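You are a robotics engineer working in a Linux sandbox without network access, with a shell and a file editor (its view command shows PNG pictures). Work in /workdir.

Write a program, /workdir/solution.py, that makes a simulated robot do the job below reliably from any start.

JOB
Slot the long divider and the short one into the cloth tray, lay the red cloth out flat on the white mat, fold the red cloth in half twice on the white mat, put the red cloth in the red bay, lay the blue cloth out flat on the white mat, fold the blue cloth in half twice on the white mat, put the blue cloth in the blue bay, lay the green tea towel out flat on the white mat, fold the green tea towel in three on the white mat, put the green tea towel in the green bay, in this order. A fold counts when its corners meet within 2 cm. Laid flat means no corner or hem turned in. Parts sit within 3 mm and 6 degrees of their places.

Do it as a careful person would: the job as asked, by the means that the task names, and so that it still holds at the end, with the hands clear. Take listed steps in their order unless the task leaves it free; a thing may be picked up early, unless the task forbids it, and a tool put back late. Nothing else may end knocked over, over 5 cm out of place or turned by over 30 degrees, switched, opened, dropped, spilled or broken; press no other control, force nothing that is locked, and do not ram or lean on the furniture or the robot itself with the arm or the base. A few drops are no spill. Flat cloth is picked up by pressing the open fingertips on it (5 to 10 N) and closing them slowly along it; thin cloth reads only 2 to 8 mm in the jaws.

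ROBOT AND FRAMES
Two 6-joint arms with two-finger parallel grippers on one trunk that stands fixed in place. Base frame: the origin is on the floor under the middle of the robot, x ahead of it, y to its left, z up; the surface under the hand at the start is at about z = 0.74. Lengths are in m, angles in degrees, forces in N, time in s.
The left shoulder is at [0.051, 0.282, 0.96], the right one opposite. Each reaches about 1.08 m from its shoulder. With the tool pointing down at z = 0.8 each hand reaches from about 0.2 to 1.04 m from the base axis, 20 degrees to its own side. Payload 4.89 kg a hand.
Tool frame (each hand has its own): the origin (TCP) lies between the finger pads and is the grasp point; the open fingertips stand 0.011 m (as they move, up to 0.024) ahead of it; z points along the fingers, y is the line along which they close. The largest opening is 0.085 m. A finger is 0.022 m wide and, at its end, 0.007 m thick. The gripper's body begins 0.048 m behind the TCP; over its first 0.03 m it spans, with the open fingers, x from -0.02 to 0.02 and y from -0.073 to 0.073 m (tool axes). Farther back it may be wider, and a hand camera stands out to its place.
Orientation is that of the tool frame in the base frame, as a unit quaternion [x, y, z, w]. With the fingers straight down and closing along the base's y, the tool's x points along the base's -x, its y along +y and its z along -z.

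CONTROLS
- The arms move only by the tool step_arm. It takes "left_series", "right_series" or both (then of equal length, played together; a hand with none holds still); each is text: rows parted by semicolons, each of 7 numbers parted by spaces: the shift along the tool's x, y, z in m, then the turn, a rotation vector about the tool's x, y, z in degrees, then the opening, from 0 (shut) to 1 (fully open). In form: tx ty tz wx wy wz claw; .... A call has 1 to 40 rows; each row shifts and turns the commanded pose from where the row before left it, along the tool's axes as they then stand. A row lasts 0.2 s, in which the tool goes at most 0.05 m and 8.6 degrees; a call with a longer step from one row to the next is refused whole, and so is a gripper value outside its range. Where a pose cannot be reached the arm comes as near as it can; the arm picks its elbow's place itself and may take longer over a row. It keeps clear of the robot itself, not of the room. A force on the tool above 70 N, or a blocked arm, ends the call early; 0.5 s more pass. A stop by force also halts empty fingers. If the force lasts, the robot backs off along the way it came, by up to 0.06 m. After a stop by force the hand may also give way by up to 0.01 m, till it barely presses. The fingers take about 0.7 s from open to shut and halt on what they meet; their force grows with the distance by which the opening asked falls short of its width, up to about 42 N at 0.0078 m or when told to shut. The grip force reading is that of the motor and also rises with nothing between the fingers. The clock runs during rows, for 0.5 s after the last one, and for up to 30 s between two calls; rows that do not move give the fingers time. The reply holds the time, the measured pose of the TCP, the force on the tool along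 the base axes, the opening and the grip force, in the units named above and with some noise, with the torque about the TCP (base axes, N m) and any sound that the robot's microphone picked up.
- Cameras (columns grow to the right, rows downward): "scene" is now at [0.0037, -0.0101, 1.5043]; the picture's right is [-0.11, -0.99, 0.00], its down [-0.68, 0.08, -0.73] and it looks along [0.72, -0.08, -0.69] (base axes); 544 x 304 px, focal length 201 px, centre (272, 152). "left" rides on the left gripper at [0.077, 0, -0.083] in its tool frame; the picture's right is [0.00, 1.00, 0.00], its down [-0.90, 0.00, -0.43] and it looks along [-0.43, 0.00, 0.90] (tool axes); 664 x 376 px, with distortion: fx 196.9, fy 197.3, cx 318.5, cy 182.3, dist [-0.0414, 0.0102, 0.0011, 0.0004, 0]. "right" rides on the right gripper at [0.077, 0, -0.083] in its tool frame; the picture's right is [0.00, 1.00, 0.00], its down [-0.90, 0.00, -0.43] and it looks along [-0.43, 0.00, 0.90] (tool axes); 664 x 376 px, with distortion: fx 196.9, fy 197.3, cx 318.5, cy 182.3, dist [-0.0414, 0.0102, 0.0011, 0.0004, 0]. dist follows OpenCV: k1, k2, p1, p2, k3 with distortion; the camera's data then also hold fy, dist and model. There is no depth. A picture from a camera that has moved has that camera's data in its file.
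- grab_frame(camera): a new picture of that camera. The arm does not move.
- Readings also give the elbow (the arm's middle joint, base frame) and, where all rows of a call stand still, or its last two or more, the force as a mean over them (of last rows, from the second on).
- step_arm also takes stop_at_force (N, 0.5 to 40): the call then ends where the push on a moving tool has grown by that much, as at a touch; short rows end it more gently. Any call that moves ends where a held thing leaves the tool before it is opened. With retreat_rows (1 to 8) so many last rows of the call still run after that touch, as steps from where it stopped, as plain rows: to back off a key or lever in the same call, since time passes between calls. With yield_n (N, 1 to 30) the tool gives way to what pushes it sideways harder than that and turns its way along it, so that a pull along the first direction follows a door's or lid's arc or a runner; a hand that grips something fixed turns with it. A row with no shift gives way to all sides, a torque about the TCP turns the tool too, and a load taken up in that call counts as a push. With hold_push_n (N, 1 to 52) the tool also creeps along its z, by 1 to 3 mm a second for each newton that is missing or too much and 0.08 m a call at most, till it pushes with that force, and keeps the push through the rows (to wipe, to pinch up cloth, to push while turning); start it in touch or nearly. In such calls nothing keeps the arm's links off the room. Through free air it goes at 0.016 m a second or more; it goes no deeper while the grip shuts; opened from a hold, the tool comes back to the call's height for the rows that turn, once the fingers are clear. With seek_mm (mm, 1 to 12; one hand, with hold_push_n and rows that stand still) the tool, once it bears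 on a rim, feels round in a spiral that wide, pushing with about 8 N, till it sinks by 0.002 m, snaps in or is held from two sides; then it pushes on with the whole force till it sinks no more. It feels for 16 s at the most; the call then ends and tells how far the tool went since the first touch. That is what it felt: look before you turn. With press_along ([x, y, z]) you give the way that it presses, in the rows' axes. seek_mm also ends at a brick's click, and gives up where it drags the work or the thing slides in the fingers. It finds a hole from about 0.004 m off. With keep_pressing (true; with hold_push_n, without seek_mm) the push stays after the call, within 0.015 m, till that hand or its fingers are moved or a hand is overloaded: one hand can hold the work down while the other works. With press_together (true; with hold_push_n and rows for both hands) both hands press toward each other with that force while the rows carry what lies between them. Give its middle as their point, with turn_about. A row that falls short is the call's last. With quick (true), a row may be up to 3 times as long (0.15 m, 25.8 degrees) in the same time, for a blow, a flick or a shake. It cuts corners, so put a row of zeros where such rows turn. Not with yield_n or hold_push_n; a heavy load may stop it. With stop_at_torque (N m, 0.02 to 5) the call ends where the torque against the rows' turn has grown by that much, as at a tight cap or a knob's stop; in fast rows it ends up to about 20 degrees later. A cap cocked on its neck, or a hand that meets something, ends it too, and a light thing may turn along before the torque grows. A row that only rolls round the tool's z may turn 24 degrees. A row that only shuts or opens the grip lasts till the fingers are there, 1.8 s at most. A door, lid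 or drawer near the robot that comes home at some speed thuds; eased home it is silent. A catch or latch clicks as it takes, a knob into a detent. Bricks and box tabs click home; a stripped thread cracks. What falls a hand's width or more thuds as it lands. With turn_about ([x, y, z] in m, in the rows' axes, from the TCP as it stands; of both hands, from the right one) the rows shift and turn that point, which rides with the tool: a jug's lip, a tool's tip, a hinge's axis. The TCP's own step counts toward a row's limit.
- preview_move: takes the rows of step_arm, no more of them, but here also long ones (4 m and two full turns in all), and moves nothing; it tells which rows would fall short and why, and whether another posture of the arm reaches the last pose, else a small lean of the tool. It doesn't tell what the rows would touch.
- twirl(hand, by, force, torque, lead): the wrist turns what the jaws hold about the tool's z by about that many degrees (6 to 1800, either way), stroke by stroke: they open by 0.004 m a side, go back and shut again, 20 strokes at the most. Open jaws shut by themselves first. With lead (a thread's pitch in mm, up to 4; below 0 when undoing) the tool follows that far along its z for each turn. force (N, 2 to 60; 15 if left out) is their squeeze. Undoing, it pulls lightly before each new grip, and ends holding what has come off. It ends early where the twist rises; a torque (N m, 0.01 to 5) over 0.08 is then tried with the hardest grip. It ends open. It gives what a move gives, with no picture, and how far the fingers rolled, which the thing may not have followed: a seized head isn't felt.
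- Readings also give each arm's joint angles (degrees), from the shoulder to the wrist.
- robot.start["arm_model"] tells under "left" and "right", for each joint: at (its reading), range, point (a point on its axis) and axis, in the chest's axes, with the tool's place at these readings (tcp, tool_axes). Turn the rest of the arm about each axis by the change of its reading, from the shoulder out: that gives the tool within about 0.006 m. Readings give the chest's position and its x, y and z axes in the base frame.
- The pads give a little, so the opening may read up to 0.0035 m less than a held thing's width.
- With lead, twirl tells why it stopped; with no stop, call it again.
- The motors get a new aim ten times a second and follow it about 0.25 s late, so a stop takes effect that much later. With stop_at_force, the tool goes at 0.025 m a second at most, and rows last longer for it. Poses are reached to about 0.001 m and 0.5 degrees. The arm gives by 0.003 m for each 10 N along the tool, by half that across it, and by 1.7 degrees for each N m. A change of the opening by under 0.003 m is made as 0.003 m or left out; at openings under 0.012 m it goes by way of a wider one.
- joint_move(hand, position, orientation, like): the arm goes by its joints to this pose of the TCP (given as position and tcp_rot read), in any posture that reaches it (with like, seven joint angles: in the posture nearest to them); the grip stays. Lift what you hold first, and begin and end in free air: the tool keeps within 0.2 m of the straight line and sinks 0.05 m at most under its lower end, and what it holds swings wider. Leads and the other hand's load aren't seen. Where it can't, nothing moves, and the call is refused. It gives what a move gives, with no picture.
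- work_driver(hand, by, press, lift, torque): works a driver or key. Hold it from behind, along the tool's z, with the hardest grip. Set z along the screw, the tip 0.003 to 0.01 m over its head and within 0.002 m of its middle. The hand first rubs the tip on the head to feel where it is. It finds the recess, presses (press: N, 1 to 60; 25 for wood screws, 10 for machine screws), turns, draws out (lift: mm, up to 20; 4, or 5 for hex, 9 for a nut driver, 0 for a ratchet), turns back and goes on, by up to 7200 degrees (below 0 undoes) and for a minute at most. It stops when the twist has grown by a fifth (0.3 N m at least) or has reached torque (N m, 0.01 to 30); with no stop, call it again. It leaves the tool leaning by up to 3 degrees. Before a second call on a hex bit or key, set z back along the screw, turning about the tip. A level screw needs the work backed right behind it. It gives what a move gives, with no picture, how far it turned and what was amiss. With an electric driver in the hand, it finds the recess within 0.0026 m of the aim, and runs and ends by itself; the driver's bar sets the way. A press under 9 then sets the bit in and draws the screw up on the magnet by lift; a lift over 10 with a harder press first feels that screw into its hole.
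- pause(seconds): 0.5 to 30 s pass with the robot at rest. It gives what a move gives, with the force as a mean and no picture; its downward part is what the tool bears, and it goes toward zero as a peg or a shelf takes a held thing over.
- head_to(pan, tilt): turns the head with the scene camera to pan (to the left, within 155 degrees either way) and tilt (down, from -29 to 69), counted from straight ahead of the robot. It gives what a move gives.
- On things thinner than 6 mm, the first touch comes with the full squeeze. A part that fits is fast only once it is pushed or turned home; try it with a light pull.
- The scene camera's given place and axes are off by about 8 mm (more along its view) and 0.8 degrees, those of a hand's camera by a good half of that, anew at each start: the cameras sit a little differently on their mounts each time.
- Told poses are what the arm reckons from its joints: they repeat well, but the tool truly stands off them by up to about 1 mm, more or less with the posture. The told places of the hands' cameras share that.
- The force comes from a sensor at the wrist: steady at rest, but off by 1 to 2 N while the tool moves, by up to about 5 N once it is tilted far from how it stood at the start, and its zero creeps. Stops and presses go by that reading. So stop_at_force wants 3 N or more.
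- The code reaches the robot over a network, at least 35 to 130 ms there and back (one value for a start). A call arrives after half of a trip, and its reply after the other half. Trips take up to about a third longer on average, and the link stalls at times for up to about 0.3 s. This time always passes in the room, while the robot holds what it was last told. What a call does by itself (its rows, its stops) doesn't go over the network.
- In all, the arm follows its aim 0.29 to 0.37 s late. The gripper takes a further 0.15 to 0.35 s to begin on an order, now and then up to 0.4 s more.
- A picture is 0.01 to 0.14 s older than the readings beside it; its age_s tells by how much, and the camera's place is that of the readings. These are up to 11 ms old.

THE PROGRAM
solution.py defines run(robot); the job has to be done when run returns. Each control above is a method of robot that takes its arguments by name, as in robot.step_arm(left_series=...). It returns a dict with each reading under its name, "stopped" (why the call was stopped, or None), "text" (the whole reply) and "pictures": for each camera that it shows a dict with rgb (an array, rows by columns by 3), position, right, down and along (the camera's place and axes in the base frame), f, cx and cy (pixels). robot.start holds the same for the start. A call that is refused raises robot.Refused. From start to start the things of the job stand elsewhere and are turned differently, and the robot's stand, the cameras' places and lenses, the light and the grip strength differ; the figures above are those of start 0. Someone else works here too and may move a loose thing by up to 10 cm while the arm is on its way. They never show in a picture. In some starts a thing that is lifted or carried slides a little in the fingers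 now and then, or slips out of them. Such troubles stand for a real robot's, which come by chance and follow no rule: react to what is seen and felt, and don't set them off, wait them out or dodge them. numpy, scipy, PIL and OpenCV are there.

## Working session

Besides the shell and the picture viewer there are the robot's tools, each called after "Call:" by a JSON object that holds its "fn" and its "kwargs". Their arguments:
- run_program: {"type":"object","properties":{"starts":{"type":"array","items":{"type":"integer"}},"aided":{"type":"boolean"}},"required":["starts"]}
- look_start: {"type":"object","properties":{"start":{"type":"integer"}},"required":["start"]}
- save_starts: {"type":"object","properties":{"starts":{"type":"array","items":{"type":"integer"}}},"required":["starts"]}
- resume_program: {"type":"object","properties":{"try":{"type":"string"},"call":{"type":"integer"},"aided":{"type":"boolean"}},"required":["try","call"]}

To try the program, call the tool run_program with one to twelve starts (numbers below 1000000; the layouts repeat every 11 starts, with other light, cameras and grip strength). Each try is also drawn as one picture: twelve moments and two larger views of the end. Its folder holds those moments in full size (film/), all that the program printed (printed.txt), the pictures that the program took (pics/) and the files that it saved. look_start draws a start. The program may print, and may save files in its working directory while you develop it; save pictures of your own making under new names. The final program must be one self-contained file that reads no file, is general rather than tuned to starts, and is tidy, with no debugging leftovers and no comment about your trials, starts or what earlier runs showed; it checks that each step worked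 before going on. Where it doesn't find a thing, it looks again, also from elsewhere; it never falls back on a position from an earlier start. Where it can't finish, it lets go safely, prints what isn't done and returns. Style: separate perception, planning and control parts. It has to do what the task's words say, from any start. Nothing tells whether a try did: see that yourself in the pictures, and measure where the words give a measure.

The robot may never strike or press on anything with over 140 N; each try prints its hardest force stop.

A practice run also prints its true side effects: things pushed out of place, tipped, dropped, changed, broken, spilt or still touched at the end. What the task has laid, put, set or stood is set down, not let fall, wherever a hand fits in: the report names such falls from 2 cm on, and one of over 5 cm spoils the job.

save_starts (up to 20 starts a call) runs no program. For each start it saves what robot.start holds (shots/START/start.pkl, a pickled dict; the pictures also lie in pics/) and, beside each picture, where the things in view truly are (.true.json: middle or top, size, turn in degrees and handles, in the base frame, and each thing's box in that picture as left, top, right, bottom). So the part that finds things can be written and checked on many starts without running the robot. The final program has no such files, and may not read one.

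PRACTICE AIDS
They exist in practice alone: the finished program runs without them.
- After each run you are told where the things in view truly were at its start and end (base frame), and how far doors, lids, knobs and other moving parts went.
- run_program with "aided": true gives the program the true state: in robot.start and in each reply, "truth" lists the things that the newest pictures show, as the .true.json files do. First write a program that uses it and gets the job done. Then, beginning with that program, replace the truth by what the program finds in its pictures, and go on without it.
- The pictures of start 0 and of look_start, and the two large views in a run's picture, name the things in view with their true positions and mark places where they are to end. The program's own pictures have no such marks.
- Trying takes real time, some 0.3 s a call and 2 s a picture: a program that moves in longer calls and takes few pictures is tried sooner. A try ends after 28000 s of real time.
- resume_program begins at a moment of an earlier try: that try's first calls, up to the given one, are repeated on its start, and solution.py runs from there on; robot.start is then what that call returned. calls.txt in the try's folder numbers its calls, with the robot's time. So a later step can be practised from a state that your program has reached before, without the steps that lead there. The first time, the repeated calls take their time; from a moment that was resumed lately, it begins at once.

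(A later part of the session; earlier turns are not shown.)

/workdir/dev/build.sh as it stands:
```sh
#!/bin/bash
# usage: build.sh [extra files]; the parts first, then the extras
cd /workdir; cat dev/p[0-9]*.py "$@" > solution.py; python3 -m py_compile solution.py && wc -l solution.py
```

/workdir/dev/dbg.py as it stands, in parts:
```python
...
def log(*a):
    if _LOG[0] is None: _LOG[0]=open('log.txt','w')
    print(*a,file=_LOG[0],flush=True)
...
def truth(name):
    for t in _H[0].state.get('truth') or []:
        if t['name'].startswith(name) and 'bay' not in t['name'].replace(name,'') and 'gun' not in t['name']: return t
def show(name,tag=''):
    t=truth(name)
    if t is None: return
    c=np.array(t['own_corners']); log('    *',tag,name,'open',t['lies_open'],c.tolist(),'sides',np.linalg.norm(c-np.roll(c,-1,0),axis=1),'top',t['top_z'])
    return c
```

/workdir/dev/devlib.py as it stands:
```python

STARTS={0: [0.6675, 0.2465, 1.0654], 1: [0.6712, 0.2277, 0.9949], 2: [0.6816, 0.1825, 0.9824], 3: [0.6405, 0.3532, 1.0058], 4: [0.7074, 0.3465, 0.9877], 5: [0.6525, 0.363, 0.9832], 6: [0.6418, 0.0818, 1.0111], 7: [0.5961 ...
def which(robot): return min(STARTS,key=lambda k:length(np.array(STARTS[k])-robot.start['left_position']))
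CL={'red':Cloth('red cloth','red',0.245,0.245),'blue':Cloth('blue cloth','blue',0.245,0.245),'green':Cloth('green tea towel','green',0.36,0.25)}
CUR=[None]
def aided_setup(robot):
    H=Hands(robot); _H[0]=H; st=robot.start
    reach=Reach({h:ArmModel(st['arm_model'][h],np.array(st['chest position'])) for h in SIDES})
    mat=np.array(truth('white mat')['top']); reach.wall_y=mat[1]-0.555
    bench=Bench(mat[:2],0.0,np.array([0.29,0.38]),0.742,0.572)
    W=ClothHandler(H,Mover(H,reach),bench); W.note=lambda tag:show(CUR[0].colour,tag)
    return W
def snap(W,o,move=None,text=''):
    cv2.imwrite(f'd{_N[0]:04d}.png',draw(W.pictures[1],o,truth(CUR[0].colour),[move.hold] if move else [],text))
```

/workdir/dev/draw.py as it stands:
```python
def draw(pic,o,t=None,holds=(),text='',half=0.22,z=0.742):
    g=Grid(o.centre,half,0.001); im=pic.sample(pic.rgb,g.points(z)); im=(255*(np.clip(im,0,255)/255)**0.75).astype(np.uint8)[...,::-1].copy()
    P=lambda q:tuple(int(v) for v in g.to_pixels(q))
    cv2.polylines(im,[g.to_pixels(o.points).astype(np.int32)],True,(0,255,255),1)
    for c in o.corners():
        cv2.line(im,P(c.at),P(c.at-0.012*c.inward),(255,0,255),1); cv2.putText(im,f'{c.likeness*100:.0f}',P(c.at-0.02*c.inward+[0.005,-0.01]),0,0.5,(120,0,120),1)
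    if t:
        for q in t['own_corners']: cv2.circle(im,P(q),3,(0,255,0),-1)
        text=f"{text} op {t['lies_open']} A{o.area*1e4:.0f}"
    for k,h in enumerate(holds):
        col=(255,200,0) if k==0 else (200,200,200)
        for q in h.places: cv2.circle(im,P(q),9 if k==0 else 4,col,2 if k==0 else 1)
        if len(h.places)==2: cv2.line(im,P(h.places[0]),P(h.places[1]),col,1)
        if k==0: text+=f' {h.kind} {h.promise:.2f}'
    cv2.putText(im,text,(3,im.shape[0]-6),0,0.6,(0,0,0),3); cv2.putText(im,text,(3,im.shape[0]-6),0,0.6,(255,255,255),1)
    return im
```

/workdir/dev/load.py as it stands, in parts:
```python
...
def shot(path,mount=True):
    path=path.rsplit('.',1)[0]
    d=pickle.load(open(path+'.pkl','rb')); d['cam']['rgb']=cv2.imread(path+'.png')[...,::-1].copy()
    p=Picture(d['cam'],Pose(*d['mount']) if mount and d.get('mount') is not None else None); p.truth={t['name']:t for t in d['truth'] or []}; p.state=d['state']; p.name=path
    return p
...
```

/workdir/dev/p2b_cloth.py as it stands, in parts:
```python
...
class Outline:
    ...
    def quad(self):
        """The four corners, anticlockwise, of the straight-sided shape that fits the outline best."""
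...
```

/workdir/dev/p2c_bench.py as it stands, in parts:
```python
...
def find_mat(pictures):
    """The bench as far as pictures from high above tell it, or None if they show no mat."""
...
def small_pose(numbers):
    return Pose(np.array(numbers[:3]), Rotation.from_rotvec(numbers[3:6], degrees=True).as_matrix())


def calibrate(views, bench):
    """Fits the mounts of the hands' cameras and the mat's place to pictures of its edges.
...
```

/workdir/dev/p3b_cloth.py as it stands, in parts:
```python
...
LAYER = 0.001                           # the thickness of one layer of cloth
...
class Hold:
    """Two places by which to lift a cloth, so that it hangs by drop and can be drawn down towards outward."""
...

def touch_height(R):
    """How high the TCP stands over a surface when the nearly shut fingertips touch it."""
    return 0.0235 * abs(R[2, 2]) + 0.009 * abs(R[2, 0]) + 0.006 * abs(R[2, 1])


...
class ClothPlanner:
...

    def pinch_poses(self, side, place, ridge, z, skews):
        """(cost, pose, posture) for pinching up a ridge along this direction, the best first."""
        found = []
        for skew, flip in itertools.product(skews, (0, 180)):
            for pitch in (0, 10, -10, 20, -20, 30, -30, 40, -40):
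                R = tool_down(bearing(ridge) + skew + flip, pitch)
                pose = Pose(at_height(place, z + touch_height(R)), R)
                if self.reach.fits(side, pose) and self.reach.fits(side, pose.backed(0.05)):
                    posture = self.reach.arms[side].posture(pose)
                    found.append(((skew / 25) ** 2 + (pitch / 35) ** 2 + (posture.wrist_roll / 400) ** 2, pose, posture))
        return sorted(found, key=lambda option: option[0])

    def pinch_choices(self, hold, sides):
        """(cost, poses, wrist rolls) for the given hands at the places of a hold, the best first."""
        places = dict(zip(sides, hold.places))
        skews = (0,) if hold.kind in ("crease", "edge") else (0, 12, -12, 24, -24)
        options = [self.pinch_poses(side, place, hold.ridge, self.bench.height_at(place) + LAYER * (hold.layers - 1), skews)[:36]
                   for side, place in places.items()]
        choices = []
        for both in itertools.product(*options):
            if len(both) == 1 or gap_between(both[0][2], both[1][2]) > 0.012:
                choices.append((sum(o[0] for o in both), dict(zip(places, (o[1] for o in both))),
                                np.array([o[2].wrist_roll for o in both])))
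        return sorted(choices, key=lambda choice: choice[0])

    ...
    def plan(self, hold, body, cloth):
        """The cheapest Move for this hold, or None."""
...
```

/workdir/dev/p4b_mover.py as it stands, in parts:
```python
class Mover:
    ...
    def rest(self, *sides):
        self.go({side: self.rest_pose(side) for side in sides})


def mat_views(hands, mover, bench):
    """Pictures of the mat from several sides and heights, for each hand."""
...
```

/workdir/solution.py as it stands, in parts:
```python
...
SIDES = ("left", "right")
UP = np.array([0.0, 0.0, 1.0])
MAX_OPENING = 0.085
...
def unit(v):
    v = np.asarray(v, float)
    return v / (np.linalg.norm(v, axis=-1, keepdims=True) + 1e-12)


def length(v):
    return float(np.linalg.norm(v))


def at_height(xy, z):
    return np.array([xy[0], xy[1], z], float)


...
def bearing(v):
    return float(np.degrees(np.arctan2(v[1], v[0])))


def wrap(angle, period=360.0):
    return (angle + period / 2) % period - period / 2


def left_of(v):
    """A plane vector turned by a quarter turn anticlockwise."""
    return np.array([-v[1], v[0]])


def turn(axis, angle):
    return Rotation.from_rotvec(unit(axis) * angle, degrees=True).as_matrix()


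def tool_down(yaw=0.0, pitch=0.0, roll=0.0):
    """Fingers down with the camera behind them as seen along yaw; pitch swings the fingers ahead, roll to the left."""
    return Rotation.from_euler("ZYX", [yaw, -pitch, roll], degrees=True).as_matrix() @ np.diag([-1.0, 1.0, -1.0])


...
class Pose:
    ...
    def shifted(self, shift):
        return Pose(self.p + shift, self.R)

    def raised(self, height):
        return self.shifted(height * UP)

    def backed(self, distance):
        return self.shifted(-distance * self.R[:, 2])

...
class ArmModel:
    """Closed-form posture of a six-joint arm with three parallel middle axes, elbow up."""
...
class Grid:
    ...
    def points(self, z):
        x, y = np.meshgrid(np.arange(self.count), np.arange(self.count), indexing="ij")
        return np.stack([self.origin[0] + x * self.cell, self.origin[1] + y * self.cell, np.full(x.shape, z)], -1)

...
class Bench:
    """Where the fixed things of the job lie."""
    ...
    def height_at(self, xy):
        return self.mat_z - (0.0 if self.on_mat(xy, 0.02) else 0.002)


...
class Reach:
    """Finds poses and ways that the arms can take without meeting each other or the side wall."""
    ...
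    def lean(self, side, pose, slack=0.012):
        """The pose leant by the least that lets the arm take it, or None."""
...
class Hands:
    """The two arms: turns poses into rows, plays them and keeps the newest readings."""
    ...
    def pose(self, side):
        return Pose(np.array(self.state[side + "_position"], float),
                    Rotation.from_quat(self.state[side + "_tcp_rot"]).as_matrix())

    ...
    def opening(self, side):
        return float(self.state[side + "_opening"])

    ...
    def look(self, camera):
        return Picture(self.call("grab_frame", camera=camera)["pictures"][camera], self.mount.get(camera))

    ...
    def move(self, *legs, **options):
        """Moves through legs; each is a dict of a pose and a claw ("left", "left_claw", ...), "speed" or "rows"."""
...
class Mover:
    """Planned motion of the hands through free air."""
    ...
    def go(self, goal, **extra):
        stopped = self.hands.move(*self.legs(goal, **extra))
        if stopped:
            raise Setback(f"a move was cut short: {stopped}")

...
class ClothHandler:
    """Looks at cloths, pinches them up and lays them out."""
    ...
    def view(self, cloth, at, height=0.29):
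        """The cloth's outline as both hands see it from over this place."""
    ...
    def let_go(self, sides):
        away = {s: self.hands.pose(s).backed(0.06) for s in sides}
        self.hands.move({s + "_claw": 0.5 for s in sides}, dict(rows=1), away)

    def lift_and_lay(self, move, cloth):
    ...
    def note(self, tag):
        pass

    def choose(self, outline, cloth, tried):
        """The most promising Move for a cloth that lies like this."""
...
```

```bash
cd /workdir; python3 - <<'E'
f='dev/p3b_cloth.py'; s=open(f).read()
s=s.replace('''def touch_height(R):
    """How high the TCP stands over a surface when the nearly shut fingertips touch it."""
    return 0.0235 * abs(R[2, 2]) + 0.009 * abs(R[2, 0]) + 0.006 * abs(R[2, 1])
''','''def finger_reach(claw):
    """How far the fingertips stand ahead of the TCP at this opening."""
    return np.sqrt(0.057 ** 2 - (claw * MAX_OPENING / 2 - 0.006) ** 2) - 0.0325


def touch_height(R, claw=0.4):
    """How high the TCP stands over a surface when the fingertips touch it."""
    return finger_reach(claw) * abs(R[2, 2]) + 0.009 * abs(R[2, 0]) + 0.006 * abs(R[2, 1])


def nearest_leg(points, place):
    """The index of the point that comes next for something at this place on the way through the points."""
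    misses = [length(place - a) + length(b - place) - length(b - a) for a, b in zip(points, points[1:])]
    return int(np.argmin(misses)) + 1 if misses and min(misses) < 0.01 else 0
''')
s=s.replace("def pinch_poses(self, side, place, ridge, z, skews):","def pinch_poses(self, side, place, hold):")
s=s.replace('''        """(cost, pose, posture) for pinching up a ridge along this direction, the best first."""
        found = []
''','''        """(cost, pose, posture) for pinching up the ridge of a hold at one of its places, the best first."""
        found, z = [], self.bench.height_at(place) + LAYER * (hold.layers - 1)
        skews = (0,) if hold.kind in ("crease", "edge") else (0, 12, -12, 24, -24)
''')
s=s.replace("tool_down(bearing(ridge) + skew","tool_down(bearing(hold.ridge) + skew").replace("z + touch_height(R)), R)\n                if self.reach.fits","z + touch_height(R, hold.claw)), R)\n                if self.reach.fits")
s=s.replace('''        skews = (0,) if hold.kind in ("crease", "edge") else (0, 12, -12, 24, -24)
        options = [self.pinch_poses(side, place, hold.ridge, self.bench.height_at(place) + LAYER * (hold.layers - 1), skews)[:36]
                   for side, place in places.items()]
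''','''        options = [self.pinch_poses(side, place, hold)[:36] for side, place in places.items()]
''')
open(f,'w').write(s)
E
cat > dev/x8.py <<'E'
import os
RNG=np.random.default_rng(int.from_bytes(os.urandom(4),'little'))
def real_setup(robot):
    H=Hands(robot); _H[0]=H; st=robot.start
    reach=Reach({h:ArmModel(st['arm_model'][h],np.array(st['chest position'])) for h in SIDES}); M=Mover(H,reach)
    b=survey(H,M); log('  survey',b,truth('white mat'),{s:(m.p*1000,Rotation.from_matrix(m.R).as_rotvec(degrees=True)) for s,m in H.mount.items()})
    W=ClothHandler(H,M,b); W.note=lambda tag:show(CUR[0].colour,tag)
    return W
def release(self,move):
    H=self.hands; v=RNG.choice(['plain','high','back','press']) if move.hold.kind in('hem','part') else 'plain'
    log('   release',v); d=at_height(turn(UP,move.fall[-1][2])[:2,:2]@move.hold.outward,0); S=list(move.spots); P={s:H.pose(s) for s in S}
    if v=='plain': return self.let_go(S)
    if v=='high': H.move(dict({s:P[s].raised(0.018) for s in S},speed=0.1),dict(rows=1),{s+'_claw':0.9 for s in S},dict(rows=1),{s:P[s].backed(0.06) for s in S})
    if v=='back': H.move(dict({s:P[s].raised(-0.004) for s in S}),dict({s:P[s].raised(-0.004).shifted(-0.008*d) for s in S},**{s+'_claw':0.25 for s in S},rows=2),dict({s:P[s].raised(-0.004).shifted(-0.012*d) for s in S},**{s+'_claw':0.9 for s in S},rows=2),dict(rows=2),{s:P[s].backed(0.06) for s in S})
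    if v=='press': H.move(dict({s:P[s].raised(-0.0095) for s in S},rows=2),dict(rows=2),dict({s:P[s].raised(-0.0115) for s in S},**{s+'_claw':0.55 for s in S},rows=4),dict(rows=2),{s:P[s].backed(0.06) for s in S})
ClothHandler.release=release
_hh=hem_holds
def hem_holds(o,C):
    hs=_hh(o,C); c=np.array(truth(C.colour)['own_corners'])[:,:2]
    for h in hs:
        for p in h.places[:2 if h.kind=='hem' else 1]:
            if not 0.014<np.linalg.norm(c-p,axis=1).min()<0.04: h.promise*=0.35
    return hs
def survey_pictures(W):
    H,M,r,b=W.hands,W.mover,W.reach,W.bench; t=b.mat+[0.03,-0.37]
    for off,z,yaw in (((0,0.04),1.0,0),((0,0.1),0.86,-90),((0,-0.02),0.86,-90),((-0.1,0),0.86,0),((0,0.16),0.84,0),((0,0.04),0.86,150)):
        try: M.go({'right':r.lean('right',Pose(at_height(t+off,z),tool_down(yaw)))}); H.look('right')
        except Exception as e: log('skip',e)
    M.rest('right')
    for off,z,yaw in (((0.12,0.15),1.0,0),((0.12,0.35),1.0,0),((0.16,0.25),0.9,0)):
        try: M.go({'left':r.lean('left',Pose(at_height(b.mat+off,z),tool_down(yaw)))}); H.look('left')
        except Exception as e: log('skip',e)
def do(W,C,hold,o,tag,press=6):
    m=W.planner.plan(hold,o.centre,C)
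    if m is None: log('   noplan',tag); return False
    snap(W,o,m,tag); log('   plan',hold.kind,tag,'cost',round(m.cost,2),'spin',round(m.fall[0][2]),'draw',round(wrap(bearing(m.hold.outward)+m.fall[0][2])),list(m.spots))
    W.lift_and_lay(m,C,press); return True
def fold_chain(W,C,o,work):
    q=o.quad(); mids=(q+np.roll(q,-1,0))/2; k=int(np.argmax(mids[:,1])); a,b=mids[k],mids[(k+2)%4]; u=unit(b-a); out=left_of(u)*np.sign(left_of(u)[0])
    do(W,C,Hold('crease',(a+0.02*u,b-0.02*u),out,C.long/2,claw=RNG.choice([0.4,0.5])),o,'f1')
    o=W.view(C,work); W.note('fold1'); c=np.array(truth(C.colour)['own_corners'])[:,:2]
    if not 0.42<truth(C.colour)['lies_open']<0.58: return
    q=o.quad(); mids=(q+np.roll(q,-1,0))/2; k=int(np.argmax(np.linalg.norm(mids-c.mean(0),axis=1)*(np.linalg.norm(q-np.roll(q,-1,0),axis=1)>0.18)))
    a,b=mids[k],mids[(k+2)%4]; u=unit(b-a); claw=RNG.choice([0.5,0.75,1.0]); ins=RNG.choice([0.015,0.035]); out=left_of(u)*np.sign(left_of(u)[1])
    do(W,C,Hold('crease',(a+ins*u,),out,C.long/2,layers=2,claw=claw),o,f'f2/{claw}/{ins}',8)
    o=W.view(C,work); W.note('fold2'); c=np.array(truth(C.colour)['own_corners'])[:,:2]
    if truth(C.colour)['lies_open']>0.33: return
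    q=o.quad(); mids=(q+np.roll(q,-1,0))/2; k=int(np.argmax((mids-c.mean(0))@left_of(u)*np.sign((o.centre-c.mean(0))@left_of(u))))
    a,b=mids[k],mids[(k+2)%4]; v=unit(b-a); claw=RNG.choice([0.5,0.65]); sh=RNG.choice([0,0.03])*unit((o.centre-c.mean(0))-v*((o.centre-c.mean(0))@v))
    do(W,C,Hold('edge',(a+sh+v*(claw*0.0425-0.006),),-v,0.10,layers=4,claw=claw),o,f'st/{claw}/{length(sh):.2f}',8)
    o=W.view(C,work); W.note('stowed'); snap(W,o,None,'end')
def run(robot):
    k=which(robot); log('layout',k); C=CUR[0]=CL['red']
    try:
        W=real_setup(robot); H=W.hands
        survey_pictures(W)
        work=W.bench.mat+[0,np.clip(-0.02-W.bench.mat[1],-0.06,0.06)]; at=W.bench.mat+[-0.02,0.26]; tried=[]
        while time.time()-_T0<1900 and _N[0]<(150 if os.getcwd()=='/tmp/fk' else 9999):
          try:
            o=W.view(C,at); W.note('view'); at=work
            if truth('red')['lies_open']>0.93: fold_chain(W,C,o,work); continue
            m=W.choose(o,C,tried); tried.append(m.hold.kind); snap(W,o,m,str(k))
            log('   plan',m.hold.kind,round(m.hold.promise,2),'cost',round(m.cost,2),'spin',round(m.fall[0][2]),'draw',round(wrap(bearing(m.hold.outward)+m.fall[0][2])),list(m.spots))
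            W.lift_and_lay(m,C)
          except Setback: log(traceback.format_exc()); W.let_go(SIDES)
    except Exception: log(traceback.format_exc())
    log('real',time.time()-_T0)
E
dev/build.sh dev/dbg.py dev/draw.py dev/devlib.py dev/x8.py
cat > /tmp/fk_patch.py <<'E'
survey=lambda H,M:(setattr(M.reach,'wall_y',-0.635),mat_views(H,M,Bench(np.array([0.74,-0.08]),0,np.array([.29,.38]),.742,.572)),H.mount.update({s:small_pose(np.zeros(6)) for s in SIDES}),Bench(np.array([0.74,-0.08]),0,np.array([.29,.38]),.742,.572))[-1]
E
cat /tmp/fk_patch.py >> solution.py; time python3 dev/fake.py 0 runs/011_start0; grep -v '^\[' /tmp/fk/log.txt | cut -c1-200 | grep -v '\* l' | head -60
```

```text
1298 solution.py
layout 0
  survey Bench(mat=array([ 0.74, -0.08]), yaw=0, mat_size=array([0.29, 0.38]), mat_z=0.742, edge_x=0.572) {'name': 'white mat', 'top': [0.74, -0.08, 0.742], 'size': [0.38, 0.29], 'yaw': -90.0} {'left'
    * view red open 0.49 [[0.632, 0.107, 0.751], [0.632, -0.139, 0.747], [0.668, -0.137, 0.746], [0.68, 0.106, 0.754]] sides [0.246 0.036 0.243 0.048] top 0.756
   plan ends 0.24 cost 0.28 spin -13 draw -180 ['right', 'left']
   release plain
    * view red open 0.23 [[0.667, -0.042, 0.778], [0.63, -0.125, 0.747], [0.665, -0.124, 0.753], [0.68, -0.07, 0.767]] sides [0.096 0.036 0.058 0.033] top 0.778
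   plan part 0.75 cost 0.87 spin 8 draw 90 ['left', 'right']
   release press
    * view red open 0.27 [[0.727, 0.285, 0.741], [0.707, 0.188, 0.753], [0.7, 0.096, 0.743], [0.718, 0.15, 0.743]] sides [0.1   0.093 0.057 0.135] top 0.785
Traceback (most recent call last):
  File "/workdir/solution.py", line 1293, in run
    m=W.choose(o,C,tried); tried.append(m.hold.kind); snap(W,o,m,str(k))
  File "/workdir/solution.py", line 1150, in choose
    off_mat = not self.bench.on_mat(outline.centre)
                                    ^^^^^^^^^^^^^^
AttributeError: 'NoneType' object has no attribute 'centre'

real 2.257746934890747
real	0m2.719s
user	0m2.661s
sys	0m0.217s
```

```bash
cd /workdir; python3 - <<'E'
f='dev/x8.py'; s=open(f).read()
s=s.replace("            if truth('red')['lies_open']>0.93","            if o is None: log('   none'); at=np.array(truth('red')['centre'][:2]); continue\n            if truth('red')['lies_open']>0.93")
open(f,'w').write(s)
E
dev/build.sh dev/dbg.py dev/draw.py dev/devlib.py dev/x8.py;  cat /tmp/fk_patch.py >> solution.py; mkdir -p /tmp/r1; rm -f /tmp/r1/*; cp runs/011_start0/g00{30,31,38,39,47,48}* /tmp/r1;  python3 dev/fake.py 0 /tmp/r1; grep -v '^\[' /tmp/fk/log.txt | cut -c1-200 | grep -v '\* l' | head -24
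cat > /tmp/a.py <<'E'
exec(open('/workdir/dev/load.py').read())
import time
for st in (0,10,3):
    views={s:[shot(f) for f in sorted(glob.glob(f'runs/011_start{st}/g*_{s}.png'))[:4]] for s in SIDES}
    b=find_mat([views[s][1] for s in SIDES]); t=time.time()
    m,b,e=calibrate(views,b); print(b,e,time.time()-t); print([(x.p*1000,Rotation.from_matrix(x.R).as_rotvec(degrees=True)) for x in m.values()])
E
python3 /tmp/a.py
```

```text
1299 solution.py
layout 0
  survey Bench(mat=array([ 0.74, -0.08]), yaw=0, mat_size=array([0.29, 0.38]), mat_z=0.742, edge_x=0.572) {'name': 'white mat', 'top': [0.74, -0.08, 0.742], 'size': [0.38, 0.29], 'yaw': -90.0} {'left'
    * view red open 0.49 [[0.632, 0.107, 0.751], [0.632, -0.139, 0.747], [0.668, -0.137, 0.746], [0.68, 0.106, 0.754]] sides [0.246 0.036 0.243 0.048] top 0.756
   plan hem 2.75 cost 0.57 spin 1 draw -180 ['left', 'right']
   release high
    * view red open 0.23 [[0.667, -0.042, 0.778], [0.63, -0.125, 0.747], [0.665, -0.124, 0.753], [0.68, -0.07, 0.767]] sides [0.096 0.036 0.058 0.033] top 0.778
   plan part 0.75 cost 0.96 spin 7 draw 90 ['left', 'right']
   release back
    * view red open 0.98 [[0.623, 0.109, 0.752], [0.621, -0.135, 0.747], [0.855, -0.139, 0.743], [0.861, 0.103, 0.743]] sides [0.244 0.234 0.242 0.238] top 0.752
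   plan crease f1 cost 0.07 spin -1 draw 0 ['left', 'right']
   release plain
    * fold1 red open 0.49 [[0.632, 0.107, 0.751], [0.632, -0.139, 0.747], [0.668, -0.137, 0.746], [0.68, 0.106, 0.754]] sides [0.246 0.036 0.243 0.048] top 0.756
   plan crease f2/0.75/0.035 cost 0.0 spin 1 draw 90 ['right']
   release plain
    * fold2 red open 0.23 [[0.667, -0.042, 0.778], [0.63, -0.125, 0.747], [0.665, -0.124, 0.753], [0.68, -0.07, 0.767]] sides [0.096 0.036 0.058 0.033] top 0.778
   plan edge st/0.5/0.03 cost 0.0 spin 7 draw 90 ['left']
   release plain
    * stowed red open 0.98 [[0.623, 0.109, 0.752], [0.621, -0.135, 0.747], [0.855, -0.139, 0.743], [0.861, 0.103, 0.743]] sides [0.244 0.234 0.242 0.238] top 0.752
    * view red open 0.49 [[0.632, 0.107, 0.751], [0.632, -0.139, 0.747], [0.668, -0.137, 0.746], [0.68, 0.106, 0.754]] sides [0.246 0.036 0.243 0.048] top 0.756
   plan hem 2.51 cost 0.57 spin 1 draw -180 ['left', 'right']
   release plain
    * view red open 0.23 [[0.667, -0.042, 0.778], [0.63, -0.125, 0.747], [0.665, -0.124, 0.753], [0.68, -0.07, 0.767]] sides [0.096 0.036 0.058 0.033] top 0.778
   plan part 0.54 cost 0.96 spin 7 draw 90 ['left', 'right']
   release high
Bench(mat=array([ 0.733, -0.072]), yaw=np.float64(0.026066480662722255), mat_size=array([0.289, 0.379]), mat_z=np.float64(0.742196640811679), edge_x=np.float64(0.5649539391710506)) 0.00017820462661180596 1.088761806488037
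[(array([ 7.841, -9.248,  1.255]), array([ 0.219,  0.337, -0.015])), (array([ 5.896, -1.782, -5.885]), array([0.382, 0.181, 0.217]))]
Bench(mat=array([ 0.742, -0.082]), yaw=np.float64(-0.006203989958252017), mat_size=array([0.289, 0.379]), mat_z=np.float64(0.7420916344859763), edge_x=np.float64(0.5737597609025958)) 0.000154407588048202 1.0694072246551514
[(array([-0.377, -7.574,  5.556]), array([-0.016,  0.065, -0.222])), (array([3.15 , 7.338, 1.469]), array([-0.379, -0.076,  0.028]))]
Bench(mat=array([ 0.739, -0.083]), yaw=np.float64(0.00952556515972326), mat_size=array([0.29, 0.38]), mat_z=np.float64(0.7419991502769714), edge_x=np.float64(0.5711244602430694)) 0.0002067690240131474 1.0559611320495605
[(array([-4.689,  1.692, -1.967]), array([0.387, 0.242, 0.276])), (array([-2.754, -5.148, -7.989]), array([-0.079,  0.135, -0.414]))]
```

```bash
cd /workdir; dev/build.sh dev/dbg.py dev/draw.py dev/devlib.py dev/x8.py
```

```text
1299 solution.py
```

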